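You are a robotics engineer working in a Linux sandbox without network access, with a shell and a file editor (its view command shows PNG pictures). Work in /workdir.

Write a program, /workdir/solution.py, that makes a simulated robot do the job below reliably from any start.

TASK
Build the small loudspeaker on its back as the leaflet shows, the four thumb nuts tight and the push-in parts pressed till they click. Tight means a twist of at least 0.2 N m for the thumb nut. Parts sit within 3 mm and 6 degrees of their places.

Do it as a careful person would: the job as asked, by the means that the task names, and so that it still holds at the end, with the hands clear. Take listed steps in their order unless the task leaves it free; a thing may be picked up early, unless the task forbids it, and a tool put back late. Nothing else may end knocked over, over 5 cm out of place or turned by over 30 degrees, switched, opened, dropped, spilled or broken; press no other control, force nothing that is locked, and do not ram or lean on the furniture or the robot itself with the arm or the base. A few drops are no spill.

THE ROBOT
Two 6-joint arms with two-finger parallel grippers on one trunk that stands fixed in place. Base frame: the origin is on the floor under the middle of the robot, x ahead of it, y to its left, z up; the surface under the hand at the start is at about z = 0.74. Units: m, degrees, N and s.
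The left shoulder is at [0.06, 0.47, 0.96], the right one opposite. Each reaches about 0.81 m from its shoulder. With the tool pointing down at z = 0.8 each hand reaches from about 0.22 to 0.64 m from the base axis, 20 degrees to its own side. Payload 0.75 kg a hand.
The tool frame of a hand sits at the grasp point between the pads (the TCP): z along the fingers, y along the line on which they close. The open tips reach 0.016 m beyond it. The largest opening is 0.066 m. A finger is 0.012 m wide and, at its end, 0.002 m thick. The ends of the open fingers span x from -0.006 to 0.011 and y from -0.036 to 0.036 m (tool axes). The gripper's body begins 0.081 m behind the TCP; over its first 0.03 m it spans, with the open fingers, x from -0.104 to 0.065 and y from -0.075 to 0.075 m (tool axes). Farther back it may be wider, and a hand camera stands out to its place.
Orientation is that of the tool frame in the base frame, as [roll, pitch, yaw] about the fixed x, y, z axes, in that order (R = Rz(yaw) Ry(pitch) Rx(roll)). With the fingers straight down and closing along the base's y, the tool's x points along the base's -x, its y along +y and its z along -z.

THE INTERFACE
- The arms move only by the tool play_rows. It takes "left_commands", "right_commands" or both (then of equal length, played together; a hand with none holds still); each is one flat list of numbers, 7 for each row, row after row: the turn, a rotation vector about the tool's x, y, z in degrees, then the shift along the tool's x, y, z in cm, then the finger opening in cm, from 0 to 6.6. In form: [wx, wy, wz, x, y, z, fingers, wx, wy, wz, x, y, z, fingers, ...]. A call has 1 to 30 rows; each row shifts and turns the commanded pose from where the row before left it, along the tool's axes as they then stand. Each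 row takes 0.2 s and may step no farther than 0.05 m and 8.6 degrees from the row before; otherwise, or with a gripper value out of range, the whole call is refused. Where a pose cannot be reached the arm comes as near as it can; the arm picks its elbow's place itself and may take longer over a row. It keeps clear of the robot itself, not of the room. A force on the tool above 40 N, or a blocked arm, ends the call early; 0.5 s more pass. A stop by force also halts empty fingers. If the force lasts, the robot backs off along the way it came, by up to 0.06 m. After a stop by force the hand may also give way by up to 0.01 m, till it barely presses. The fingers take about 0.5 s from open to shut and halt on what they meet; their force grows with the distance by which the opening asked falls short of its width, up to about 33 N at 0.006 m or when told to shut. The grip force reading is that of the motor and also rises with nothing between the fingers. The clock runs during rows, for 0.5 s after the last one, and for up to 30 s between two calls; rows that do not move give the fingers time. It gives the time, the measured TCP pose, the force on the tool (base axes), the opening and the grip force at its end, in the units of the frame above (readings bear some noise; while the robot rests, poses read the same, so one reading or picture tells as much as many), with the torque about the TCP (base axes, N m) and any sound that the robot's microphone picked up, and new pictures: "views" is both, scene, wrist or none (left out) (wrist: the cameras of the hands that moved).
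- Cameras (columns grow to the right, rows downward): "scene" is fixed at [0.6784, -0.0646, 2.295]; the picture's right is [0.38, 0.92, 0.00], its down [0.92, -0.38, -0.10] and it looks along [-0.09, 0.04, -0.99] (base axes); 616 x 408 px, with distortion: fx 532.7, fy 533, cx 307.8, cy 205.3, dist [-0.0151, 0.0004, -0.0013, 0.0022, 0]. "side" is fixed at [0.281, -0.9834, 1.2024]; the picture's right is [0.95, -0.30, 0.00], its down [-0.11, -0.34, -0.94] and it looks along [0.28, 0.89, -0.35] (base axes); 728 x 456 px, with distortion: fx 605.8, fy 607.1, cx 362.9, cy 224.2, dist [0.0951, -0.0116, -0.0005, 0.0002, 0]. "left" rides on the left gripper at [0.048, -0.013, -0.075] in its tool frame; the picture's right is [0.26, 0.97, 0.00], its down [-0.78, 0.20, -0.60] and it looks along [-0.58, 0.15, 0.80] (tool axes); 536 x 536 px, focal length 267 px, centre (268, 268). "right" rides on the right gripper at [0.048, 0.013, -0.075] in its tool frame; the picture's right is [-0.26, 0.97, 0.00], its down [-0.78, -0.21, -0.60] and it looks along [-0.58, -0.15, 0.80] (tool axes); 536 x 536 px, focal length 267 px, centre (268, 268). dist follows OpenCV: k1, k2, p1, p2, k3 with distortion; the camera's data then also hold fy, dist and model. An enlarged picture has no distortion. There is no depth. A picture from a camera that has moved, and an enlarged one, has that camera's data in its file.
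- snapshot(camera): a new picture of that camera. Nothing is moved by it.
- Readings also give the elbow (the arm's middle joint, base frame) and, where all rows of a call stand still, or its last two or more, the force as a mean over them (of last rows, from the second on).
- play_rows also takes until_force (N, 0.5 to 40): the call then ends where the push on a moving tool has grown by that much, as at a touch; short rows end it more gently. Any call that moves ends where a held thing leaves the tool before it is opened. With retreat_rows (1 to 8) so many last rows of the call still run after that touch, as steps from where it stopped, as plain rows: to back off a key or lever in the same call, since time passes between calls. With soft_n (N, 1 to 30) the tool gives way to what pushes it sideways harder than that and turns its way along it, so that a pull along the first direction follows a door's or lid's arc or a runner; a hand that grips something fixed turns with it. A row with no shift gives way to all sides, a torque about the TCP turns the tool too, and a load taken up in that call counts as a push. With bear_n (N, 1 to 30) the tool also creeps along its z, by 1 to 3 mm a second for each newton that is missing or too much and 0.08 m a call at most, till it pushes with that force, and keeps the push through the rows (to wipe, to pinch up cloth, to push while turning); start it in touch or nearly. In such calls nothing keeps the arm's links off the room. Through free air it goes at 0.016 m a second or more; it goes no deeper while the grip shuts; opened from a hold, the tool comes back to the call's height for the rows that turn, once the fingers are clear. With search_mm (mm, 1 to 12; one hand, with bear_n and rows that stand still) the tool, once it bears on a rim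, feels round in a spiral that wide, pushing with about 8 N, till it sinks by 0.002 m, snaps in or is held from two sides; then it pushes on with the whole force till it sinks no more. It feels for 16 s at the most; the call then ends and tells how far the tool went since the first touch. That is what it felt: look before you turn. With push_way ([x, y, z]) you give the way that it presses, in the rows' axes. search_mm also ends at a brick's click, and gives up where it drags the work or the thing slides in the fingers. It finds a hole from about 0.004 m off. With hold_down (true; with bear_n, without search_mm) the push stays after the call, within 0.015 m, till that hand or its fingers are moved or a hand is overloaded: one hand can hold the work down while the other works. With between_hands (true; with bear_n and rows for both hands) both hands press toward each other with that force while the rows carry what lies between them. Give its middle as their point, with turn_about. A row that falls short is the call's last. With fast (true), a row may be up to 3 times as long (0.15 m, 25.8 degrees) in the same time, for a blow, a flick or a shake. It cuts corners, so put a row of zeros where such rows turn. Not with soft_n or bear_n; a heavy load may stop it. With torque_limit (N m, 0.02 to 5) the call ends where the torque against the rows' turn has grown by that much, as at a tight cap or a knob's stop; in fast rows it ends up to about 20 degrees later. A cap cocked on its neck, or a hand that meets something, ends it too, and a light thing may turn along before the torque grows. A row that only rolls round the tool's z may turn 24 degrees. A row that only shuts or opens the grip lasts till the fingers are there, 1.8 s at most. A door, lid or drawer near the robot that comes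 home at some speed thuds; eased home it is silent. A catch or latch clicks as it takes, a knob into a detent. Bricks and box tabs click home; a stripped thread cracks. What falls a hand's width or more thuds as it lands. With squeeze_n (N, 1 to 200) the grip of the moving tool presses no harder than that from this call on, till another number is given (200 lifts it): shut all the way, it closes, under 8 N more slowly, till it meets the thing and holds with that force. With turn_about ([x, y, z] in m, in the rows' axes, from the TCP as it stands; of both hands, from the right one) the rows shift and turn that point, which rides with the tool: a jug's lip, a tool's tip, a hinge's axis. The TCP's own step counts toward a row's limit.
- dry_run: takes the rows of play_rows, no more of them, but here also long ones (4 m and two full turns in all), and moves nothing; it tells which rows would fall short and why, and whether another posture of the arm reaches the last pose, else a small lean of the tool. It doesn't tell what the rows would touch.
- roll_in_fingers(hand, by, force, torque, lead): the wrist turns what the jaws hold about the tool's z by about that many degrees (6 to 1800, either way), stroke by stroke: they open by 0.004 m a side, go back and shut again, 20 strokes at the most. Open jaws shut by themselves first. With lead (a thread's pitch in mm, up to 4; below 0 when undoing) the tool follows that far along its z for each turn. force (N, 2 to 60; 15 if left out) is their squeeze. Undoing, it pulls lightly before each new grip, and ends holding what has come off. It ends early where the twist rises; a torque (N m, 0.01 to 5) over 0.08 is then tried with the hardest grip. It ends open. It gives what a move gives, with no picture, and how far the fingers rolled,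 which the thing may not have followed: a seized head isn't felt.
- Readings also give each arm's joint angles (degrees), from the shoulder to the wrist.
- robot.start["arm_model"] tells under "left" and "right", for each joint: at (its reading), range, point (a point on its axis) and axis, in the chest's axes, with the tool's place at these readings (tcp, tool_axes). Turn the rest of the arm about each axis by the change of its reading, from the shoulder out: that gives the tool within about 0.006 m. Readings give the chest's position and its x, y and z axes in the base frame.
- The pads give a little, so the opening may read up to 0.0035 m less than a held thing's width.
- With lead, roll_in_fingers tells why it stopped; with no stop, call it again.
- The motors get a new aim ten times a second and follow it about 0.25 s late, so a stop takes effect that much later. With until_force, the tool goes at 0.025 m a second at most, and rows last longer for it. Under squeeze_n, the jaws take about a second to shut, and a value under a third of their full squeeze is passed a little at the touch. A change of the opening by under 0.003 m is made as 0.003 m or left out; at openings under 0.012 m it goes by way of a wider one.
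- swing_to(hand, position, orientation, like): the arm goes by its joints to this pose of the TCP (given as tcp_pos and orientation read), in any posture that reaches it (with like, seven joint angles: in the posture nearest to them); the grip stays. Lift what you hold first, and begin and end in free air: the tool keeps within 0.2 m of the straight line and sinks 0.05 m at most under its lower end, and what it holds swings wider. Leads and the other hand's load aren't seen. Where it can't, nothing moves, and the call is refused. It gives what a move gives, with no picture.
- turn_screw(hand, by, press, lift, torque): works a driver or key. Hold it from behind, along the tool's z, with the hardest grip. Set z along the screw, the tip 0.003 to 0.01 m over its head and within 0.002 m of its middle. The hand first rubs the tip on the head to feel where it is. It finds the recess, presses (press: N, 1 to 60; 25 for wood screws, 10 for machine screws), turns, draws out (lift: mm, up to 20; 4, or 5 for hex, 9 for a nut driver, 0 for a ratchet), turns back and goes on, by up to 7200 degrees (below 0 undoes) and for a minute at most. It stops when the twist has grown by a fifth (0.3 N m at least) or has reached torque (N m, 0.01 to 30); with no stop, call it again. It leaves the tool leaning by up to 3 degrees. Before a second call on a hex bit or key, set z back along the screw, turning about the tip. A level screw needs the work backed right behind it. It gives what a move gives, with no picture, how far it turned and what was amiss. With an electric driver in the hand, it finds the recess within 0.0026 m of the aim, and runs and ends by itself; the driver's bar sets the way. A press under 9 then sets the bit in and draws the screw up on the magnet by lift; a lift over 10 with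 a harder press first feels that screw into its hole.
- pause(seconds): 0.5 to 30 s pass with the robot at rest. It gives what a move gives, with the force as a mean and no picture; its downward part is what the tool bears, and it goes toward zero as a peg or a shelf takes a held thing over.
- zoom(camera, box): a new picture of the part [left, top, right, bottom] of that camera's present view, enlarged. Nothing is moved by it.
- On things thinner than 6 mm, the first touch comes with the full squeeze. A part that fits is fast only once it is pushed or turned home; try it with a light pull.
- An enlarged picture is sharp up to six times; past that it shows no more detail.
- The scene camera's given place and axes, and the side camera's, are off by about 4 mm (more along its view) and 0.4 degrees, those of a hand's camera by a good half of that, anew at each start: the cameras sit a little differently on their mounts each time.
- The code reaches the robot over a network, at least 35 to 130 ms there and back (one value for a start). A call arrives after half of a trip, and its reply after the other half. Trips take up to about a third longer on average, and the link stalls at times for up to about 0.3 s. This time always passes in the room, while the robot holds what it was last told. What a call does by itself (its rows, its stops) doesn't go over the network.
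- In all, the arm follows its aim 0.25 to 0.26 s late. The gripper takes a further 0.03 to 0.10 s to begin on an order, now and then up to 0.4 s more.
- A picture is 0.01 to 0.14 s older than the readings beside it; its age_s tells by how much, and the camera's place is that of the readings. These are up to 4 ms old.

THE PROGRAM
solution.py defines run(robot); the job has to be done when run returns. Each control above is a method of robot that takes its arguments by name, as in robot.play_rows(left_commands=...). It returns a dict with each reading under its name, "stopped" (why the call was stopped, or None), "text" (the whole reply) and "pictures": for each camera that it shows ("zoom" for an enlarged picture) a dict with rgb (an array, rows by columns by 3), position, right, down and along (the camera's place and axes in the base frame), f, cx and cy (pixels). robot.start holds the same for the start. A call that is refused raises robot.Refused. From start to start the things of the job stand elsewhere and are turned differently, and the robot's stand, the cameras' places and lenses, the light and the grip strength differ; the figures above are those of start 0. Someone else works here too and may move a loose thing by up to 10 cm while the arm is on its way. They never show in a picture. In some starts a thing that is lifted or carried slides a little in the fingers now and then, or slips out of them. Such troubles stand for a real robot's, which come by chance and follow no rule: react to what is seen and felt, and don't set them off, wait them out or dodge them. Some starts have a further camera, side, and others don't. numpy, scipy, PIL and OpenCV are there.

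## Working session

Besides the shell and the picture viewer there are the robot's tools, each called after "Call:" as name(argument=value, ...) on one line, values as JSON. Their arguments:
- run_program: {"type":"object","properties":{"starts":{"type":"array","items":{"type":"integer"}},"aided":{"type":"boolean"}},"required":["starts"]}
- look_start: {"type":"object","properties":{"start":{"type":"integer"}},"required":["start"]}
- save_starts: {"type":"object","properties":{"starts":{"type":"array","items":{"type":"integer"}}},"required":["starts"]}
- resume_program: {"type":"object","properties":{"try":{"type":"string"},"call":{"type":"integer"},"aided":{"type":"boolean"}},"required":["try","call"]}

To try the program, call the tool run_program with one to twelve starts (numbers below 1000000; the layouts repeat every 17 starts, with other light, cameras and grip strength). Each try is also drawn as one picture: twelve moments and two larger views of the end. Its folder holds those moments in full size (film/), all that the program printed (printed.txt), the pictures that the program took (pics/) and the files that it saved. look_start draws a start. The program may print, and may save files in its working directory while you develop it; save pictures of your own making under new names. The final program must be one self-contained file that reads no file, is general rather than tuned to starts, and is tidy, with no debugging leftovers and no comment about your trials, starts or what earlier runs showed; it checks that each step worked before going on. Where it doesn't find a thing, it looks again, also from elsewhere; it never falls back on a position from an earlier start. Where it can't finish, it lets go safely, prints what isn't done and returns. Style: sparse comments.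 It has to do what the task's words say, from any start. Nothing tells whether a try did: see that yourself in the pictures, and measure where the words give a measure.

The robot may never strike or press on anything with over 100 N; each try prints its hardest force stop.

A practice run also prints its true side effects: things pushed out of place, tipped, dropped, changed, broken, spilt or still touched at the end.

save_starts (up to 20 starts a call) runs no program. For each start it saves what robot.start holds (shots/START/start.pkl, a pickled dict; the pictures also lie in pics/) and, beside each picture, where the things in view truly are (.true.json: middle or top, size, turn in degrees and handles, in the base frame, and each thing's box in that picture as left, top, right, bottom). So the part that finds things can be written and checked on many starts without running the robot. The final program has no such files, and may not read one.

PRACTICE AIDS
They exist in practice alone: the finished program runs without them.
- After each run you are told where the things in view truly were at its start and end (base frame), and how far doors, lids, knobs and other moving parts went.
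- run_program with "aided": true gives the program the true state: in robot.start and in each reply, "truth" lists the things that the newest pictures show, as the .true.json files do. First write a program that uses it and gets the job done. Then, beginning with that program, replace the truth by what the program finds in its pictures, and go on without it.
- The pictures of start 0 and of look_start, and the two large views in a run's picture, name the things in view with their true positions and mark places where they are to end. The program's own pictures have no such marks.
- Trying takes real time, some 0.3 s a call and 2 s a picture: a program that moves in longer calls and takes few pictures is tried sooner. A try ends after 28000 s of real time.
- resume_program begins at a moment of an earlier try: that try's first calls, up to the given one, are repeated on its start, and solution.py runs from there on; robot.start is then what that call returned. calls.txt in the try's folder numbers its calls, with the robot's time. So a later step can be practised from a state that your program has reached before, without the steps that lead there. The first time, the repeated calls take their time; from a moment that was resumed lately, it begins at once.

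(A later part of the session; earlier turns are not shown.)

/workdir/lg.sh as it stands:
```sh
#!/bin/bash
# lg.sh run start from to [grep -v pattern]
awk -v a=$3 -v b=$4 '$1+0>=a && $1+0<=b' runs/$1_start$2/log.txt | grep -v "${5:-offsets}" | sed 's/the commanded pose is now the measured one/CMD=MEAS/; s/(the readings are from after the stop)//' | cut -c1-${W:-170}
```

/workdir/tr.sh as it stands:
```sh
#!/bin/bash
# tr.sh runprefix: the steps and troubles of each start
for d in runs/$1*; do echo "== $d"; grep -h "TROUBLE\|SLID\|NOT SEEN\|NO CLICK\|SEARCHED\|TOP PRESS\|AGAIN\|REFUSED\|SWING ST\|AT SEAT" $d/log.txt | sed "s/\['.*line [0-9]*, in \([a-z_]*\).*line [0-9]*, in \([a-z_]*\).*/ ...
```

Call:
run_program(starts=[115,124,142,143,144,145,146,147,148,149,150,151], aided=true)

```text
start 115: the program ran to its end; ended at 1087 s after 646 calls; force stops 0; side effects: none; picture: runs/038_start115/film.png
truly, at the start (base frame, m): speaker cabinet middle [0.384, 0.065, 0.785], turned -94.0 degrees; damping block middle [0.606, 0.477, 0.752], turned -175.0 degrees; damping block middle [0.465, 0.284, 0.752], turned 119.0 degrees; speaker baffle middle [0.673, -0.365, 0.766], turned -105.0 degrees; crossover board middle [0.62, -0.029, 0.752], turned 146.0 degrees; thumb nut middle [0.471, -0.258, 0.747], turned 87.0 degrees; thumb nut middle [0.524, -0.057, 0.747], turned 16.0 degrees; thumb nut middle [0.545, -0.116, 0.747], turned -26.0 degrees; thumb nut middle [0.329, -0.284, 0.747], turned -35.0 degrees; woofer middle [0.639, 0.238, 0.775], turned -74.0 degrees; tweeter middle [0.285, 0.477, 0.756], turned -145.0 degrees; bass vent middle [0.527, 0.374, 0.755], turned -132.0 degrees; bass vent middle [0.442, 0.436, 0.755], turned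 77.0 degrees; level knob middle [0.529, 0.114, 0.749], turned 157.0 degrees; white mini plug middle [0.667, -0.714, 0.746], turned -90.0 degrees
truly, at the end (base frame, m): speaker cabinet middle [0.29, 0.057, 0.785], turned -91.0 degrees; damping block middle [0.315, 0.106, 0.762], turned 90.0 degrees; speaker baffle middle [0.291, 0.056, 0.824], turned -91.0 degrees; crossover board middle [0.289, -0.015, 0.769], turned -91.0 degrees; thumb nut middle [0.353, -0.058, 0.831], turned -153.0 degrees; thumb nut middle [0.227, 0.172, 0.831], turned 125.0 degrees; thumb nut middle [0.355, 0.17, 0.831], turned 34.0 degrees; thumb nut middle [0.225, -0.056, 0.831], turned 79.0 degrees; woofer middle [0.291, 0.106, 0.815], turned 150.0 degrees; tweeter middle [0.29, -0.002, 0.818], turned 4.0 degrees; bass vent middle [0.34, 0.026, 0.808], turned 117.0 degrees; bass vent middle [0.24, 0.027, 0.808], turned 144.0 degrees; level knob middle [0.289, -0.052, 0.836], turned 154.0 degrees
troubles 1 cpu 86

start 124: the program ran to its end; ended at 977 s after 568 calls; force stops 0; side effects: none; picture: runs/038_start124/film.png
truly, at the start (base frame, m): speaker cabinet middle [0.559, 0.089, 0.785], turned -3.0 degrees; damping block middle [0.61, 0.443, 0.752], turned 150.0 degrees; damping block middle [0.436, 0.443, 0.752], turned 100.0 degrees; speaker baffle middle [0.638, -0.397, 0.763], turned -7.0 degrees; crossover board middle [0.557, 0.237, 0.752], turned -38.0 degrees; thumb nut middle [0.336, 0.078, 0.747], turned 91.0 degrees; thumb nut middle [0.314, -0.307, 0.747], turned -79.0 degrees; thumb nut middle [0.287, -0.074, 0.747], turned 151.0 degrees; thumb nut middle [0.332, -0.232, 0.747], turned -95.0 degrees; woofer middle [0.416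, 0.27, 0.775], turned 36.0 degrees; tweeter middle [0.529, 0.518, 0.756], turned -62.0 degrees; bass vent middle [0.632, 0.324, 0.755], turned -13.0 degrees; bass vent middle [0.361, 0.152, 0.755], turned 73.0 degrees; level knob middle [0.526, -0.212, 0.749], turned -49.0 degrees
truly, at the end (base frame, m): speaker cabinet middle [0.303, 0.047, 0.785], turned -92.0 degrees; damping block middle [0.33, 0.096, 0.762], turned -92.0 degrees; damping block middle [0.281, 0.098, 0.762], turned 88.0 degrees; speaker baffle middle [0.303, 0.047, 0.824], turned -92.0 degrees; thumb nut middle [0.243, 0.163, 0.831], turned 150.0 degrees; thumb nut middle [0.235, -0.065, 0.831], turned 30.0 degrees; thumb nut middle [0.362, -0.07, 0.831], turned 161.0 degrees; thumb nut middle [0.371, 0.158, 0.831], turned 4.0 degrees; woofer middle [0.305, 0.097, 0.815], turned -56.0 degrees; tweeter middle [0.301, -0.011, 0.818], turned -34.0 degrees; bass vent middle [0.352, 0.015, 0.808], turned 179.0 degrees; bass vent middle [0.252, 0.019, 0.808], turned 33.0 degrees; level knob middle [0.299, -0.061, 0.836], turned -97.0 degrees
troubles 1 cpu 79

start 142: the program ran to its end; ended at 1068 s after 621 calls; force stops 0; side effects: none; picture: runs/038_start142/film.png
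truly, at the start (base frame, m): speaker cabinet middle [0.5, -0.014, 0.785], turned -2.0 degrees; damping block middle [0.397, 0.242, 0.752], turned 48.0 degrees; damping block middle [0.345, 0.473, 0.752], turned 117.0 degrees; speaker baffle middle [0.706, -0.427, 0.762], turned -43.0 degrees; crossover board middle [0.287, 0.114, 0.752], turned 8.0 degrees; thumb nut middle [0.492, -0.178, 0.747], turned 50.0 degrees; thumb nut middle [0.312, -0.208, 0.747], turned -142.0 degrees; thumb nut middle [0.645, -0.157, 0.747], turned -9.0 degrees; thumb nut middle [0.637, -0.357, 0.747], turned 93.0 degrees; woofer middle [0.518, 0.187, 0.775], turned -79.0 degrees; tweeter middle [0.621, 0.497, 0.756], turned -84.0 degrees; bass vent middle [0.611, 0.326, 0.755], turned 65.0 degrees; bass vent middle [0.544, 0.434, 0.755], turned -125.0 degrees; level knob middle [0.559, -0.178, 0.749], turned 74.0 degrees
truly, at the end (base frame, m): speaker cabinet middle [0.298, 0.027, 0.785], turned -94.0 degrees; damping block middle [0.279, 0.08, 0.762], turned 85.0 degrees; damping block middle [0.327, 0.076, 0.762], turned -94.0 degrees; speaker baffle middle [0.298, 0.026, 0.824], turned -94.0 degrees; crossover board middle [0.293, -0.045, 0.769], turned -94.0 degrees; thumb nut middle [0.354, -0.092, 0.831], turned 170.0 degrees; thumb nut middle [0.243, 0.145, 0.831], turned -12.0 degrees; thumb nut middle [0.371, 0.136, 0.831], turned 50.0 degrees; thumb nut middle [0.226, -0.082, 0.831], turned 166.0 degrees; woofer middle [0.302, 0.076, 0.815], turned 141.0 degrees; tweeter middle [0.294, -0.032, 0.818], turned -88.0 degrees; bass vent middle [0.246, 0.0, 0.808], turned 110.0 degrees; bass vent middle [0.346, -0.007, 0.808], turned 20.0 degrees; level knob middle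 [0.291, -0.082, 0.836], turned -123.0 degrees
troubles 1 cpu 90

start 143: the program ran to its end; ended at 1046 s after 613 calls; force stops 0; side effects: none; picture: runs/038_start143/film.png
truly, at the start (base frame, m): speaker cabinet middle [0.55, 0.016, 0.785], turned 169.0 degrees; damping block middle [0.596, 0.488, 0.752], turned 62.0 degrees; damping block middle [0.383, 0.215, 0.752], turned -12.0 degrees; speaker baffle middle [0.518, -0.472, 0.766], turned -17.0 degrees; crossover board middle [0.642, 0.186, 0.752], turned -132.0 degrees; thumb nut middle [0.517, -0.2, 0.747], turned -91.0 degrees; thumb nut middle [0.322, -0.081, 0.747], turned -80.0 degrees; thumb nut middle [0.428, -0.156, 0.747], turned 35.0 degrees; woofer middle [0.412, 0.402, 0.775], turned -21.0 degrees; tweeter middle [0.569, 0.298, 0.756], turned 84.0 degrees; bass vent middle [0.665, 0.355, 0.755], turned 165.0 degrees; bass vent middle [0.347, 0.146, 0.755], turned -174.0 degrees; level knob middle [0.648, -0.137, 0.749], turned -5.0 degrees
truly, at the end (base frame, m): speaker cabinet middle [0.295, 0.031, 0.785], turned -91.0 degrees; damping block middle [0.321, 0.081, 0.762], turned -91.0 degrees; damping block middle [0.273, 0.081, 0.762], turned 89.0 degrees; speaker baffle middle [0.295, 0.03, 0.824], turned -91.0 degrees; thumb nut middle [0.228, -0.082, 0.831], turned 31.0 degrees; thumb nut middle [0.234, 0.146, 0.831], turned 36.0 degrees; thumb nut middle [0.362, 0.143, 0.831], turned 178.0 degrees; thumb nut middle [0.356, -0.085, 0.831], turned -120.0 degrees; woofer middle [0.296, 0.08, 0.815], turned -7.0 degrees; tweeter middle [0.293, -0.028, 0.818], turned -90.0 degrees; bass vent middle [0.344, -0.001, 0.808], turned 36.0 degrees;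 bass vent middle [0.244, 0.001, 0.808], turned -24.0 degrees; level knob middle [0.292, -0.078, 0.836], turned -141.0 degrees
troubles 2 cpu 100

start 144: the program ran to its end; ended at 995 s after 576 calls; force stops 0; side effects: none; picture: runs/038_start144/film.png
truly, at the start (base frame, m): speaker cabinet middle [0.562, 0.142, 0.785], turned 2.0 degrees; damping block middle [0.33, 0.181, 0.752], turned -14.0 degrees; damping block middle [0.622, 0.626, 0.752], turned -65.0 degrees; speaker baffle middle [0.587, -0.273, 0.765], turned 163.0 degrees; crossover board middle [0.623, 0.46, 0.752], turned 143.0 degrees; thumb nut middle [0.372, -0.16, 0.747], turned 96.0 degrees; thumb nut middle [0.463, -0.088, 0.747], turned 171.0 degrees; thumb nut middle [0.414, -0.033, 0.747], turned -180.0 degrees; woofer middle [0.372, 0.373, 0.775], turned 86.0 degrees; tweeter middle [0.488, 0.513, 0.756], turned -29.0 degrees; bass vent middle [0.656, 0.374, 0.755], turned 11.0 degrees; bass vent middle [0.521, 0.33, 0.755], turned 80.0 degrees; level knob middle [0.58, -0.031, 0.749], turned -36.0 degrees
truly, at the end (base frame, m): speaker cabinet middle [0.298, 0.049, 0.785], turned -91.0 degrees; damping block middle [0.275, 0.1, 0.762], turned 89.0 degrees; damping block middle [0.323, 0.098, 0.762], turned 89.0 degrees; speaker baffle middle [0.297, 0.049, 0.824], turned -91.0 degrees; crossover board middle [0.296, -0.023, 0.769], turned -91.0 degrees; thumb nut middle [0.232, -0.064, 0.831], turned -152.0 degrees; thumb nut middle [0.363, 0.162, 0.831], turned 7.0 degrees; thumb nut middle [0.36, -0.066, 0.831], turned -113.0 degrees; thumb nut middle [0.235, 0.164, 0.831], turned -50.0 degrees; woofer middle [0.298, 0.099, 0.815], turned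 114.0 degrees; tweeter middle [0.296, -0.009, 0.818], turned 136.0 degrees; bass vent middle [0.346, 0.018, 0.808], turned 140.0 degrees; bass vent middle [0.246, 0.019, 0.808], turned -5.0 degrees; level knob middle [0.295, -0.059, 0.836], turned -7.0 degrees
troubles 0 cpu 75

start 145: the program ran to its end; ended at 1175 s after 661 calls; force stops 0; side effects: none; picture: runs/038_start145/film.png
truly, at the start (base frame, m): speaker cabinet middle [0.399, -0.079, 0.785], turned 85.0 degrees; damping block middle [0.394, 0.107, 0.752], turned -69.0 degrees; damping block middle [0.519, 0.455, 0.752], turned 46.0 degrees; speaker baffle middle [0.694, -0.46, 0.765], turned 69.0 degrees; crossover board middle [0.572, 0.258, 0.752], turned -22.0 degrees; thumb nut middle [0.555, -0.074, 0.747], turned 54.0 degrees; thumb nut middle [0.513, -0.283, 0.747], turned 57.0 degrees; thumb nut middle [0.357, -0.319, 0.747], turned 135.0 degrees; thumb nut middle [0.382, -0.488, 0.747], turned 175.0 degrees; woofer middle [0.606, 0.043, 0.775], turned -156.0 degrees; tweeter middle [0.64, 0.46, 0.756], turned 1.0 degrees; bass vent middle [0.734, 0.394, 0.755], turned 175.0 degrees; bass vent middle [0.313, 0.211, 0.755], turned 2.0 degrees; level knob middle [0.614, -0.103, 0.749], turned 90.0 degrees; baffle rest middle [0.683, -0.38, 0.747], turned -94.0 degrees
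truly, at the end (base frame, m): speaker cabinet middle [0.3, 0.025, 0.785], turned 90.0 degrees; damping block middle [0.325, -0.027, 0.762], turned -90.0 degrees; speaker baffle middle [0.301, 0.024, 0.824], turned 90.0 degrees; crossover board middle [0.3, 0.097, 0.769], turned 90.0 degrees; thumb nut middle [0.236, 0.139, 0.831], turned -79.0 degrees; thumb nut middle [0.364, -0.09, 0.831], turned -25.0 degrees; thumb nut middle [0.236, -0.089, 0.831], turned 54.0 degrees; thumb nut middle [0.364, 0.138, 0.831], turned 158.0 degrees; woofer middle [0.301, -0.026, 0.815], turned -97.0 degrees; tweeter middle [0.301, 0.082, 0.818], turned 169.0 degrees; bass vent middle [0.251, 0.055, 0.808], turned -98.0 degrees; bass vent middle [0.351, 0.054, 0.808], turned 171.0 degrees; level knob middle [0.301, 0.132, 0.836], turned -17.0 degrees
troubles 1 cpu 112

start 146: the program ran to its end; ended at 1034 s after 603 calls; force stops 0; side effects: none; picture: runs/038_start146/film.png
truly, at the start (base frame, m): speaker cabinet middle [0.518, 0.027, 0.785], turned 95.0 degrees; damping block middle [0.716, 0.369, 0.752], turned -81.0 degrees; damping block middle [0.618, 0.476, 0.752], turned -47.0 degrees; speaker baffle middle [0.579, -0.381, 0.764], turned 121.0 degrees; crossover board middle [0.459, 0.317, 0.752], turned -128.0 degrees; thumb nut middle [0.382, 0.07, 0.747], turned -38.0 degrees; thumb nut middle [0.484, -0.171, 0.747], turned -74.0 degrees; thumb nut middle [0.379, -0.297, 0.747], turned 16.0 degrees; thumb nut middle [0.478, -0.303, 0.747], turned 94.0 degrees; woofer middle [0.337, 0.266, 0.775], turned -81.0 degrees; tweeter middle [0.774, 0.449, 0.756], turned 91.0 degrees; bass vent middle [0.59, 0.287, 0.755], turned -112.0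 degrees; bass vent middle [0.482, 0.414, 0.755], turned -2.0 degrees; level knob middle [0.318, -0.01, 0.749], turned 163.0 degrees; baffle rest middle [0.644, -0.258, 0.747], turned -88.0 degrees
truly, at the end (base frame, m): speaker cabinet middle [0.291, 0.022, 0.785], turned 90.0 degrees; damping block middle [0.268, -0.029, 0.762], turned -90.0 degrees; damping block middle [0.316, -0.03, 0.762], turned 90.0 degrees; speaker baffle middle [0.291, 0.021, 0.824], turned 90.0 degrees; crossover board middle [0.292, 0.094, 0.769], turned 90.0 degrees; thumb nut middle [0.228, 0.136, 0.831], turned -48.0 degrees; thumb nut middle [0.356, 0.135, 0.831], turned -84.0 degrees; thumb nut middle [0.227, -0.092, 0.831], turned -79.0 degrees; thumb nut middle [0.355, -0.093, 0.831], turned 5.0 degrees; woofer middle [0.291, -0.029, 0.815], turned 114.0 degrees; tweeter middle [0.291, 0.079, 0.818], turned 46.0 degrees; bass vent middle [0.241, 0.051, 0.808], turned 6.0 degrees; bass vent middle [0.341, 0.051, 0.808], turned 95.0 degrees; level knob middle [0.291, 0.129, 0.836], turned -132.0 degrees
troubles 0 cpu 76

start 147: the program ran to its end; ended at 1088 s after 633 calls; force stops 0; side effects: none; picture: runs/038_start147/film.png
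truly, at the start (base frame, m): speaker cabinet middle [0.431, 0.052, 0.785], turned -51.0 degrees; damping block middle [0.467, 0.467, 0.752], turned 46.0 degrees; damping block middle [0.718, 0.386, 0.752], turned 71.0 degrees; speaker baffle middle [0.729, -0.354, 0.763], turned 111.0 degrees; crossover board middle [0.648, 0.135, 0.752], turned 93.0 degrees; thumb nut middle [0.514, -0.296, 0.747], turned 173.0 degrees; thumb nut middle [0.423, -0.217, 0.747], turned 143.0 degrees; thumb nut middle [0.448, -0.152, 0.747], turned -60.0 degrees; thumb nut middle [0.637, -0.094, 0.747], turned 120.0 degrees; woofer middle [0.538, 0.314, 0.775], turned -108.0 degrees; tweeter middle [0.691, 0.463, 0.756], turned -170.0 degrees; bass vent middle [0.319, 0.299, 0.755], turned -55.0 degrees; bass vent middle [0.38, 0.39, 0.755], turned -140.0 degrees; level knob middle [0.527, -0.179, 0.749], turned -157.0 degrees; baffle rest middle [0.646, -0.271, 0.747], turned -86.0 degrees
truly, at the end (base frame, m): speaker cabinet middle [0.303, 0.051, 0.785], turned -91.0 degrees; damping block middle [0.279, 0.101, 0.762], turned 90.0 degrees; damping block middle [0.328, 0.101, 0.762], turned 89.0 degrees; speaker baffle middle [0.304, 0.05, 0.824], turned -91.0 degrees; crossover board middle [0.302, -0.021, 0.769], turned -91.0 degrees; thumb nut middle [0.366, -0.064, 0.831], turned -63.0 degrees; thumb nut middle [0.368, 0.164, 0.831], turned -128.0 degrees; thumb nut middle [0.24, 0.165, 0.831], turned 104.0 degrees; thumb nut middle [0.238, -0.063, 0.831], turned -101.0 degrees; woofer middle [0.304, 0.1, 0.815], turned 67.0 degrees; tweeter middle [0.303, -0.008, 0.818], turned -156.0 degrees; bass vent middle [0.353, 0.02, 0.808], turned -69.0 degrees; bass vent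 middle [0.253, 0.021, 0.808], turned -25.0 degrees; level knob middle [0.303, -0.058, 0.836], turned -110.0 degrees
troubles 0 cpu 86

start 148: the program ran to its end; ended at 1038 s after 617 calls; force stops 1, the hardest at 40 N; side effects: none; picture: runs/038_start148/film.png
truly, at the start (base frame, m): speaker cabinet middle [0.433, -0.01, 0.785], turned -132.0 degrees; damping block middle [0.58, 0.466, 0.752], turned 89.0 degrees; damping block middle [0.305, 0.299, 0.752], turned 117.0 degrees; speaker baffle middle [0.598, -0.458, 0.765], turned 32.0 degrees; crossover board middle [0.61, 0.347, 0.752], turned -170.0 degrees; thumb nut middle [0.321, -0.197, 0.747], turned 97.0 degrees; thumb nut middle [0.568, -0.211, 0.747], turned 59.0 degrees; thumb nut middle [0.647, -0.16, 0.747], turned 79.0 degrees; thumb nut middle [0.527, -0.465, 0.747], turned 157.0 degrees; woofer middle [0.606, 0.219, 0.775], turned 90.0 degrees; tweeter middle [0.468, 0.315, 0.756], turned -9.0 degrees; bass vent middle [0.642, 0.049, 0.755], turned -58.0 degrees; bass vent middle [0.415, 0.398, 0.755], turned -129.0 degrees; level knob middle [0.643, -0.061, 0.749], turned -146.0 degrees
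truly, at the end (base frame, m): speaker cabinet middle [0.3, 0.043, 0.785], turned -91.0 degrees; damping block middle [0.277, 0.093, 0.762], turned 90.0 degrees; damping block middle [0.326, 0.092, 0.762], turned -91.0 degrees; speaker baffle middle [0.3, 0.042, 0.824], turned -91.0 degrees; crossover board middle [0.299, -0.029, 0.769], turned -91.0 degrees; thumb nut middle [0.238, 0.158, 0.831], turned -99.0 degrees; thumb nut middle [0.366, 0.156, 0.831], turned -127.0 degrees; thumb nut middle [0.235, -0.07, 0.831], turned -148.0 degrees; thumb nut middle [0.363, -0.072, 0.831], turned -65.0 degrees; woofer middle [0.3, 0.092, 0.815], turned 119.0 degrees; tweeter middle [0.299, -0.016, 0.818], turned 167.0 degrees; bass vent middle [0.349, 0.011, 0.808], turned 24.0 degrees; bass vent middle [0.249, 0.013, 0.808], turned -151.0 degrees; level knob middle [0.298, -0.066, 0.836], turned -26.0 degrees
troubles 0 cpu 73

start 149: the program ran to its end; ended at 986 s after 579 calls; force stops 0; side effects: none; picture: runs/038_start149/film.png
truly, at the start (base frame, m): speaker cabinet middle [0.383, 0.065, 0.785], turned -94.0 degrees; damping block middle [0.606, 0.478, 0.752], turned -175.0 degrees; damping block middle [0.465, 0.284, 0.752], turned 119.0 degrees; speaker baffle middle [0.673, -0.365, 0.766], turned -105.0 degrees; crossover board middle [0.62, -0.028, 0.752], turned 146.0 degrees; thumb nut middle [0.471, -0.258, 0.747], turned 87.0 degrees; thumb nut middle [0.524, -0.057, 0.747], turned 16.0 degrees; thumb nut middle [0.545, -0.116, 0.747], turned -26.0 degrees; thumb nut middle [0.329, -0.284, 0.747], turned -35.0 degrees; woofer middle [0.639, 0.238, 0.775], turned -74.0 degrees; tweeter middle [0.285, 0.477, 0.756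], turned -145.0 degrees; bass vent middle [0.527, 0.374, 0.755], turned -132.0 degrees; bass vent middle [0.442, 0.436, 0.755], turned 77.0 degrees; level knob middle [0.529, 0.115, 0.749], turned 157.0 degrees
truly, at the end (base frame, m): speaker cabinet middle [0.293, 0.061, 0.785], turned -90.0 degrees; damping block middle [0.317, 0.11, 0.762], turned 90.0 degrees; speaker baffle middle [0.293, 0.06, 0.824], turned -90.0 degrees; crossover board middle [0.292, -0.011, 0.769], turned -90.0 degrees; thumb nut middle [0.356, -0.053, 0.831], turned -155.0 degrees; thumb nut middle [0.229, 0.175, 0.831], turned 127.0 degrees; thumb nut middle [0.357, 0.175, 0.831], turned -7.0 degrees; thumb nut middle [0.228, -0.053, 0.831], turned 93.0 degrees; woofer middle [0.293, 0.11, 0.815], turned -152.0 degrees; tweeter middle [0.293, 0.002, 0.818], turned -85.0 degrees; bass vent middle [0.343, 0.03, 0.808], turned 20.0 degrees; bass vent middle [0.243, 0.03, 0.808], turned 10.0 degrees; level knob middle [0.292, -0.048, 0.836], turned 155.0 degrees
troubles 0 cpu 72

start 150: the program ran to its end; ended at 1053 s after 614 calls; force stops 0; side effects: none; picture: runs/038_start150/film.png
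truly, at the start (base frame, m): speaker cabinet middle [0.519, -0.071, 0.785], turned -88.0 degrees; damping block middle [0.515, 0.299, 0.752], turned 79.0 degrees; damping block middle [0.615, 0.294, 0.752], turned -178.0 degrees; speaker baffle middle [0.548, -0.359, 0.76], turned 11.0 degrees; crossover board middle [0.481, 0.194, 0.752], turned -19.0 degrees; thumb nut middle [0.54, -0.26, 0.747], turned 77.0 degrees; thumb nut middle [0.328, -0.091, 0.747], turned -169.0 degrees; thumb nut middle [0.669, -0.143, 0.747], turned -130.0 degrees; thumb nut middle [0.335, -0.297, 0.747], turned 163.0 degrees; woofer middle [0.345, 0.274, 0.775], turned -83.0 degrees; tweeter middle [0.612, 0.174, 0.756], turned 100.0 degrees; bass vent middle [0.719, 0.346, 0.755], turned -120.0 degrees; bass vent middle [0.37, 0.386, 0.755], turned -73.0 degrees; level knob middle [0.407, -0.074, 0.749], turned -137.0 degrees
truly, at the end (base frame, m): speaker cabinet middle [0.292, 0.044, 0.785], turned -93.0 degrees; damping block middle [0.271, 0.095, 0.762], turned 87.0 degrees; damping block middle [0.319, 0.094, 0.762], turned -93.0 degrees; speaker baffle middle [0.292, 0.044, 0.824], turned -93.0 degrees; crossover board middle [0.288, -0.028, 0.769], turned -93.0 degrees; thumb nut middle [0.222, -0.066, 0.831], turned -169.0 degrees; thumb nut middle [0.234, 0.162, 0.831], turned -52.0 degrees; thumb nut middle [0.362, 0.155, 0.831], turned -35.0 degrees; thumb nut middle [0.35, -0.073, 0.831], turned -62.0 degrees; woofer middle [0.294, 0.094, 0.815], turned -45.0 degrees; tweeter middle [0.288, -0.014, 0.818], turned -89.0 degrees; bass vent middle [0.34, 0.011, 0.808], turned 160.0 degrees; bass vent middle [0.24, 0.016, 0.808], turned -81.0 degrees; level knob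 middle [0.286, -0.064, 0.836], turned -105.0 degrees
troubles 1 cpu 82

start 151: the program ran to its end; ended at 1156 s after 684 calls; force stops 1, the hardest at 40 N; side effects: none; picture: runs/038_start151/film.png
truly, at the start (base frame, m): speaker cabinet middle [0.524, -0.092, 0.785], turned -11.0 degrees; damping block middle [0.346, 0.25, 0.752], turned 64.0 degrees; damping block middle [0.647, 0.228, 0.752], turned -88.0 degrees; speaker baffle middle [0.762, -0.404, 0.761], turned 28.0 degrees; crossover board middle [0.484, 0.333, 0.752], turned -71.0 degrees; thumb nut middle [0.513, -0.368, 0.747], turned 12.0 degrees; thumb nut middle [0.449, -0.35, 0.747], turned -96.0 degrees; thumb nut middle [0.4, -0.276, 0.747], turned 86.0 degrees; thumb nut middle [0.488, -0.418, 0.747], turned 52.0 degrees; woofer middle [0.357, 0.124, 0.775], turned -174.0 degrees; tweeter middle [0.543, 0.077, 0.756], turned 97.0 degrees; bass vent middle [0.608, 0.461, 0.755], turned -113.0 degrees; bass vent middle [0.729, 0.44, 0.755], turned 106.0 degrees; level knob middle [0.562, -0.362, 0.749], turned 7.0 degrees
truly, at the end (base frame, m): speaker cabinet middle [0.308, 0.049, 0.785], turned -89.0 degrees; damping block middle [0.283, 0.098, 0.762], turned 92.0 degrees; damping block middle [0.332, 0.099, 0.762], turned 91.0 degrees; speaker baffle middle [0.307, 0.048, 0.824], turned -89.0 degrees; crossover board middle [0.309, -0.023, 0.769], turned -89.0 degrees; thumb nut middle [0.37, 0.164, 0.831], turned -35.0 degrees; thumb nut middle [0.374, -0.064, 0.831], turned 15.0 degrees; thumb nut middle [0.242, 0.161, 0.831], turned -17.0 degrees; thumb nut middle [0.246, -0.067, 0.831], turned 179.0 degrees; woofer middle [0.306, 0.098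, 0.815], turned -154.0 degrees; tweeter middle [0.308, -0.01, 0.818], turned -131.0 degrees; bass vent middle [0.258, 0.017, 0.808], turned -157.0 degrees; bass vent middle [0.358, 0.018, 0.808], turned -142.0 degrees; level knob middle [0.309, -0.06, 0.836], turned -23.0 degrees
troubles 1 cpu 85
```

```bash
cd /workdir; W=120 ./tr.sh 038; cat runs/038_start1*/printed.txt | grep -v troubles
```

```text
== runs/038_start115
113 SLID [1.3 0.2 -1.7] [1.0 -2.3 0.8];183 SLID [-1.3 0.2 -5.7] [1.9 -0.7 -0.2];325 !! the nut is not where it was (fetch take);
== runs/038_start124
119 SLID [-0.1 -0.0 -5.3] [-0.3 0.5 -4.2];144 SLID [2.0 0.2 -1.7] [1.1 -2.6 0.5];147 AGAIN;192 REFUSED [ 3. 47. -38. 10. 73. 99.] [ 65. 41. -39. 1. 82. -114.] [ 0.64 -0.406 0.876] [0.3 0.039 0.937];224 SLID [-0.4 0.2 1.7] [-2.6 -3.1 -0.0];304 REFUSED [ 41. 33. -14. 0. 109. -0.] [ 46. 53. -47. 32. 54. 131.] [ 0.343 -0.221 0.928] [0.473 0.074 0.92 ];404 SLID [-1.4 -1.2 3.1] [-0.6 -0.1 0.0];429 TOP PRESSED -2.598;438 !! the woofer slipped out of the fingers (send hear);502 TOP PRESSED -1.583;512 SLID [6.9 0.3 1.5] [-0.7 -0.2 6.1];
== runs/038_start142
77 !! the board slipped out of the fingers (send hear);137 SLID [2.3 0.0 -2.1] [0.2 -3.3 0.6];160 SLID [-1.0 -0.1 -7.1] [-0.2 0.7 0.2];165 AGAIN;172 AGAIN;473 TOP PRESSED -1.987;546 TOP PRESSED -1.611;
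== runs/038_start143
83 !! the board is not where it was (relay take);157 !! the block is not where it was (fetch take);256 SLID [-0.5 0.3 -0.5] [-3.0 -3.3 -0.1];485 REFUSED [-16. 24. 29. -39. 59. -33.] [-27. 34. 5. -26. 95. 157.] [0.327 0.28 0.807] [0.308 0.245 0.859];
== runs/038_start144
411 SLID [2.4 1.2 -1.0] [2.7 -4.4 -0.1];420 SEARCHED tweeter 10.724;435 TOP PRESSED -6.752;
== runs/038_start145
103 AGAIN;109 SLID [-5.9 -0.2 -1.5] [0.6 5.4 0.2];138 AGAIN;166 REFUSED [ 7. 49. -43. -16. 59. -146.] [ 2. 23. 4. 16. 56. 95.] [ 0.712 -0.438 0.912] [ 0.527 -0.408 0.886];280 SLID [0.6 -0.6 1.6] [-3.5 -3.5 -0.2];308 !! the nut is not where it was (fetch take);435 SLID [-0.6 -4.6 -3.4] [-5.1 3.3 -0.9];459 TOP PRESSED -3.856;
== runs/038_start146
151 SLID [4.2 0.6 0.4] [-0.7 2.6 -0.1];172 AGAIN;179 AGAIN;250 SLID [0.6 2.3 4.8] [-2.8 -1.9 0.3];333 SLID [-0.1 2.4 4.9] [3.1 -1.3 0.1];
== runs/038_start147
61 SLID [0.4 -0.1 -7.6] [-2.3 -0.4 5.3];109 AGAIN;116 AGAIN;179 SLID [-2.1 -0.3 -0.9] [2.4 -7.7 -0.6];201 SLID [0.2 0.1 -7.5] [-0.3 0.9 0.1];255 SLID [0.1 0.0 -0.5] [-2.7 -3.4 -0.2];333 REFUSED [ 42. 54. -38. -14. 108. -18.] [ 45. 60. -45. 41. 55. 107.] [ 0.432 -0.198 0.847] [0.456 0.07 0.836];353 SLID [0.2 -0.6 -9.9] [-1.2 -1.2 0.0];
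== runs/038_start148
211 SLID [-0.3 0.1 -1.0] [-3.0 -3.5 -0.1];414 SLID [-0.6 -1.8 3.6] [0.4 -0.6 0.1];430 TOP PRESSED -3.281;520 TOP PRESSED -0.129;532 REFUSED [-31. 58. -43. -27. 36. 46.] [-23. 40. -15. -42. 73. -65.] [0.634 0.058 0.848] [0.476 0.158 0.872];572 TOP PRESSED 0.272;587 REFUSED [ 37. 52. -37. -15. 23. 15.] [ 19. 48. -30. 40. 90. -122.] [ 0.647 -0.05 0.905] [ 0.491 -0.188 0.878];
== runs/038_start149
107 SLID [1.9 0.1 -1.6] [0.5 -2.7 0.2];110 AGAIN;117 AGAIN;303 REFUSED [ 49. 51. -35. -43. 67. 96.] [ 43. 60. -47. 43. 65. -80.] [ 0.549 -0.105 0.873] [0.441 0.053 0.843];
== runs/038_start150
119 SLID [1.1 0.3 -2.7] [0.6 -2.2 0.3];122 AGAIN;148 SLID [-1.4 -0.3 -6.4] [0.1 2.2 -0.1];539 SLID [1.3 -6.7 -3.6] [-1.1 -0.2 -0.1];576 !! the knob is not where it was (fetch take);
== runs/038_start151
202 SWING STOPPED;274 SLID [1.0 0.5 1.7] [0.8 -2.7 -0.0];317 SLID [0.1 -0.6 -8.1] [-2.9 0.9 -0.0];391 !! the nut is not where it was (fetch take);421 SLID [2.0 -0.8 -2.0] [-2.7 -4.8 -0.2];528 TOP PRESSED 0.017;597 SLID [-1.0 0.1 -4.3] [-0.1 0.8 0.0];
```

View /workdir/runs/038_start143/film.png

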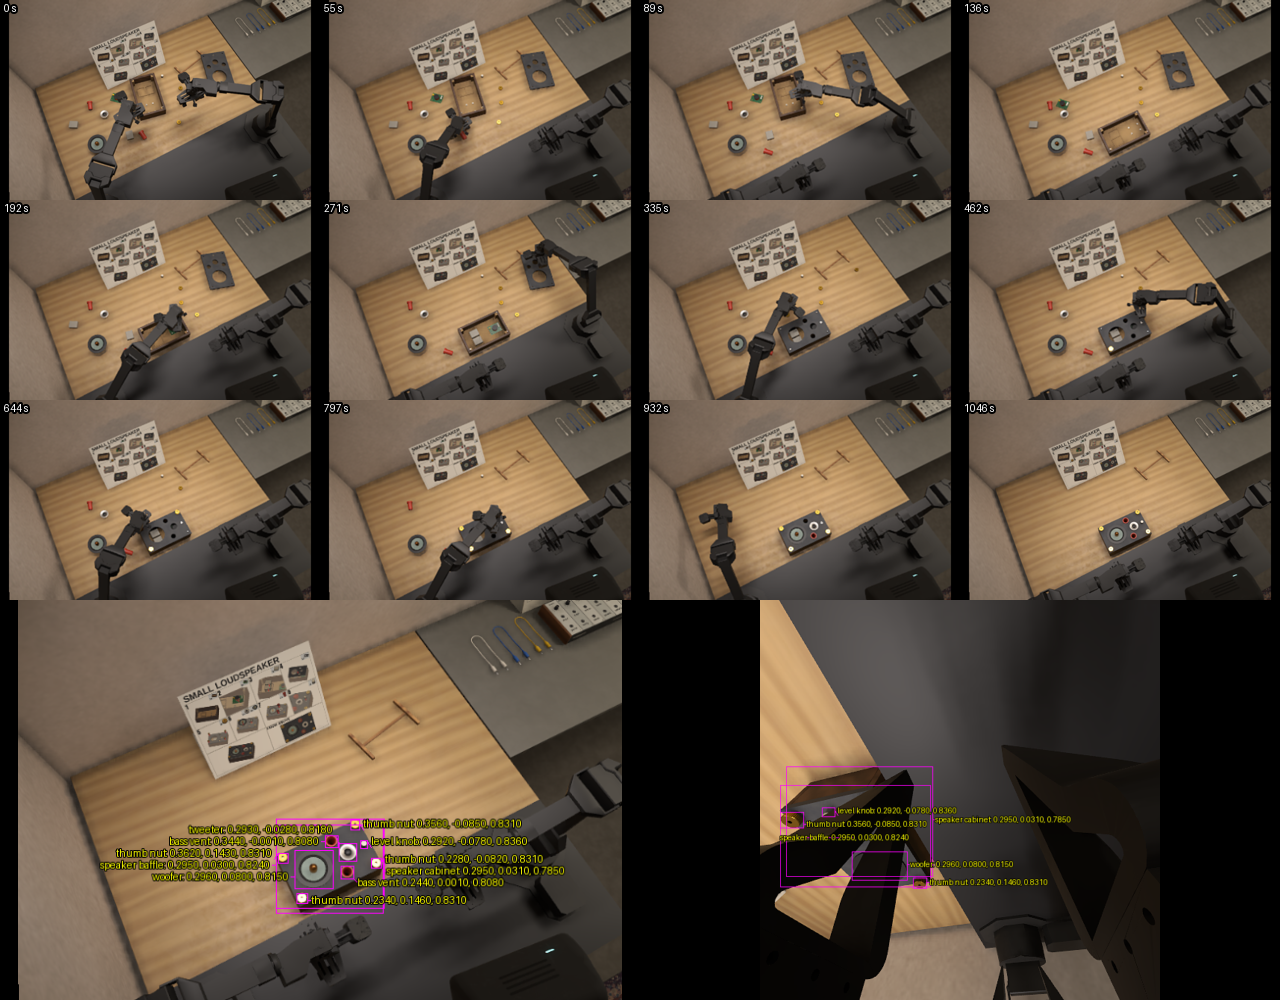

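```bash
cd /workdir && for s in 115 142 143 146 148 151; do echo == $s; grep "STROKE" runs/038_start$s/log.txt | awk '$5=="True"{printf "%d:%d/%d/%.2f ", $1,$3,$4,$6}'; echo; done; grep -h "SEATED" runs/038_start*/log.txt | awk '{k=$3; c=($0~/click|snap/); n[k]++; cl[k]+=c; if(!(k in q)||$4<q[k])q[k]=$4} END{for(k in n)print k,n[k],cl[k],q[k]}'; for d in runs/038*; do grep -A1 "SEATED" $d/log.txt | grep TRUTH | sed 's/.*TRUTH \([a-z]*\) \[.*\] \([-0-9.]*\) \([0-9]*\) \[.*/\1 \3/' | awk '$2>0{printf "%s %s; ",$1,$2}'; done; ls runs/038_start143 | head -30
```

```text
== 115
252:2160/39/0.20 256:2200/2/0.06 298:2159/28/0.21 302:2187/31/0.21 388:2159/58/0.09 392:2218/18/0.03 430:2159/36/0.21 434:2196/2/0.03 
== 142
292:2160/38/0.23 296:2198/1/0.04 332:2160/15/0.24 336:2175/18/0.31 389:2159/31/0.21 393:2191/11/-0.01 437:2160/35/0.13 441:2195/2/-0.00 
== 143
272:2159/39/0.10 276:2199/1/-0.05 314:2159/33/0.26 318:2192/1/-0.02 375:2161/44/0.20 379:2206/4/0.20 418:2159/33/0.17 422:2193/3/0.05 
== 146
268:2159/46/0.26 272:2206/6/0.34 309:2160/26/0.31 313:2187/33/0.11 349:2159/58/0.09 353:2217/16/0.13 408:2160/34/0.17 412:2195/0/0.01 
== 148
227:2160/36/0.15 231:2196/4/0.01 269:2158/27/0.21 273:2185/4/0.30 334:2158/32/0.25 338:2191/3/-0.04 393:2159/31/0.27 397:2191/4/0.16 
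== 151
301:2160/40/0.23 305:2200/9/0.04 347:2160/34/0.22 351:2194/3/-0.03 437:2160/34/0.18 441:2194/12/0.24 483:2160/20/0.24 487:2180/28/0.15 
woofer 12 12 0.681
nut 48 0 0.746
block 24 0 0.791
board 12 12 0.856
knob 12 12 0.78
baffle 12 0 0.867
vent 24 24 0.904
tweeter 12 12 0.713
calls.txt
ck_132.pkl
ck_152.pkl
ck_187.pkl
ck_210.pkl
ck_279.pkl
ck_321.pkl
ck_36.pkl
ck_382.pkl
ck_425.pkl
ck_450.pkl
ck_474.pkl
ck_519.pkl
ck_571.pkl
ck_610.pkl
ck_78.pkl
film
film.png
fits.pkl
log.txt
pics
printed.txt
solution.py
survey_10.png
survey_168.png
survey_220.png
survey_36.png
survey_94.png
```

```bash
cd /workdir && W=130 ./lg.sh 038 142 150 185 "offsets\|cand\|descend\|rise\| call \|swing\|found\|tumbled\| fit \|hold" | head -70
```

```text
153 TRUTH block [0.345, 0.473, 0.752] 117.0 0 [0.74, 0.764]
155 GRIP block gap 48.9 width 49.4
160 SLID [-1.0 -0.1 -7.1] [-0.2 0.7 0.2]
160 MISS block [-2.6 5.5 93.0] [0.8 -1.3 0.5]
160 TRUTH block [0.324, 0.086, 0.867] -93.0 4 [0.854, 0.881]
162 MISS block [-1.1 2.0 -1.9] [0.1 0.4 0.0]
162 TRUTH block [0.325, 0.082, 0.772] -94.0 3 [0.759, 0.785]
164 MISS block [-0.1 -0.6 -0.2] [0.2 0.1 -0.1]
164 TRUTH block [0.326, 0.079, 0.774] -94.0 3 [0.761, 0.787]
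165 FED block 2.774 limit 2.0
165 AGAIN
169 MISS block [0.2 -2.1 40.8] [0.0 -0.2 0.1]
169 TRUTH block [0.327, 0.078, 0.816] -93.0 3 [0.802, 0.829]
171 MISS block [0.2 0.1 0.2] [0.1 -0.2 -0.1]
171 TRUTH block [0.327, 0.08, 0.775] -94.0 3 [0.762, 0.788]
172 FED block 2.471 limit 2.0
172 AGAIN
176 MISS block [-1.7 1.9 34.8] [0.6 -0.0 -0.0]
176 TRUTH block [0.325, 0.082, 0.81] -94.0 3 [0.796, 0.823]
178 MISS block [0.1 0.8 0.3] [-0.3 0.1 0.1]
178 TRUTH block [0.327, 0.081, 0.775] -94.0 3 [0.762, 0.788]
180 MISS block [-0.3 0.2 0.7] [0.1 0.1 0.1]
180 TRUTH block [0.326, 0.08, 0.775] -94.0 3 [0.762, 0.789]
181 FED block -0.51 limit 2.0
182 FED block -1.922 limit 2.0
183 MISS block [-1.0 0.4 -1.7] [-0.2 0.6 0.1]
183 TRUTH block [0.326, 0.081, 0.763] -94.0 2 [0.75, 0.776]
```

```bash
cd /workdir && grep -l "Traceback" runs/03[3-8]*/log.txt; cat t57.py; W=160 ./lg.sh 037 130 452 500 "offsets\|cand\|descend\|rise\| call \|swing\|found\|hold" | head -40
```

```text
runs/033_start87/log.txt
runs/033_start90/log.txt
runs/033_start96/log.txt
runs/033_start98/log.txt
runs/034_start106/log.txt
runs/034_start107/log.txt
runs/034_start108/log.txt
runs/034_start109/log.txt
runs/034_start110/log.txt
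runs/034_start117/log.txt
runs/034_start94/log.txt
runs/036_start112/log.txt
runs/037_start139/log.txt
exec(open('/workdir/dev.py').read())
log=lambda *a:None; log_call=log
R=FakeRobot(5); job=Job(R); B=job.bench; B.parts=true_parts(5); job.cabinet=B.of_kind('cabinet')[0]
p=B.of_kind('nut')[0]; print(p.place,[(q.kind,q.place[:2].round(2)) for q in B.parts if norm(q.place-p.place)<.2])
for tilt in (0,180):
    p.pose=flat_pose(*p.place[:2],0,1.)@resting('nut',tilt); t=time.time()
    G=B.varied_grasps(p); plan=B.relay(p,job.arms)
    print(tilt,len(B.grasps(p,job.arms)),len(G),sorted({(round(g.tilt/DEG),g.grip.penalty) for g in G}),plan and (round(plan[0].tilt/DEG),round(plan[0].cost,1),plan[1][:3,3],plan[1][:3,2]),round(time.time()-t,1))
c0=cheapest
def cheapest(options,surcharge,tries=400,slack=0.):
    if tries==1500:
        O=sorted(options,key=lambda o:o[0]); print(len(O))
        for k in (0,100,500,1400,3000,6000):
            if k<len(O):
                c,(g,rest)=O[k]; T=rest@g.tool
                print(k,round(c,2),g.arm.side,g.tilt/DEG,g.grip.point,rest[:3,3],rest[:3,2],T[:3,2],g.arm.strain(T),B.crowding(T,g.grip.opening,[p]),apply(T,BODY)[:,2].min(),(g.arm.joints(T)/DEG).round())
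    return c0(options,surcharge,tries,slack)
B.relay(p,job.arms)
452 INJECT nut 0.2 True [ 0.621 -0.062  0.82 ]
454 TROUBLE the nut slipped out of the fingers ['  File "solution.py", line 732, in set_fingers', '    self.send([STILL], squeeze_n=squeeze)', '    ~~~~~~~~~^^^
467 fit 205 baffle q 0.96 n 364 [0.6 -0.0 0.4] [0.1 0.1 0.2]
468 LANDED nut [0.668, -0.047, 0.747] 100.0 180 [0.74, 0.754]
468 NO PLAN nut [ 0.667 -0.053  0.74 ] [-0.  0.  1.]
468 TROUBLE no hand can get at the nut ['  File "solution.py", line 2030, in install', '    arm, S = self.fetch(kind, seat)', '             ~~~~~~~~~~^^^^^^^^^^
478 fit 206 baffle q 0.95 n 365 [0.5 -0.0 0.4] [0.1 0.1 0.1]
479 LANDED nut [0.668, -0.047, 0.747] 100.0 180 [0.74, 0.754]
479 NO PLAN nut [ 0.667 -0.053  0.74 ] [-0.  0.  1.]
479 TROUBLE no hand can get at the nut ['  File "solution.py", line 2030, in install', '    arm, S = self.fetch(kind, seat)', '             ~~~~~~~~~~^^^^^^^^^^
489 fit 207 baffle q 0.95 n 365 [0.4 -0.0 0.3] [0.1 0.1 0.1]
490 LANDED nut [0.668, -0.047, 0.747] 100.0 180 [0.74, 0.754]
490 NO PLAN nut [ 0.667 -0.053  0.74 ] [-0.  0.  1.]
490 TROUBLE no hand can get at the nut ['  File "solution.py", line 2030, in install', '    arm, S = self.fetch(kind, seat)', '             ~~~~~~~~~~^^^^^^^^^^
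490 GAVE UP nut no hand can get at the nut
490 CHECKPOINT nut
490 INSTALL nut right [ 0.512 -0.3    0.74 ]
494 fit 208 nut q 0.9 n 73 [-2.6 -2.5 -0.6] [-0.0 0.2 -0.0]
494 TRUTH nut [0.515, -0.296, 0.747] 173.0 0 [0.74, 0.754]
496 GRIP nut gap 24.0 width 26.0
498 fit 209 nut q 1.0 n 88 [-0.1 0.1 -1.5] [-1.7 1.2 0.0]
499 INJECT nut 0.5 True [ 0.41  -0.15   0.853]
```

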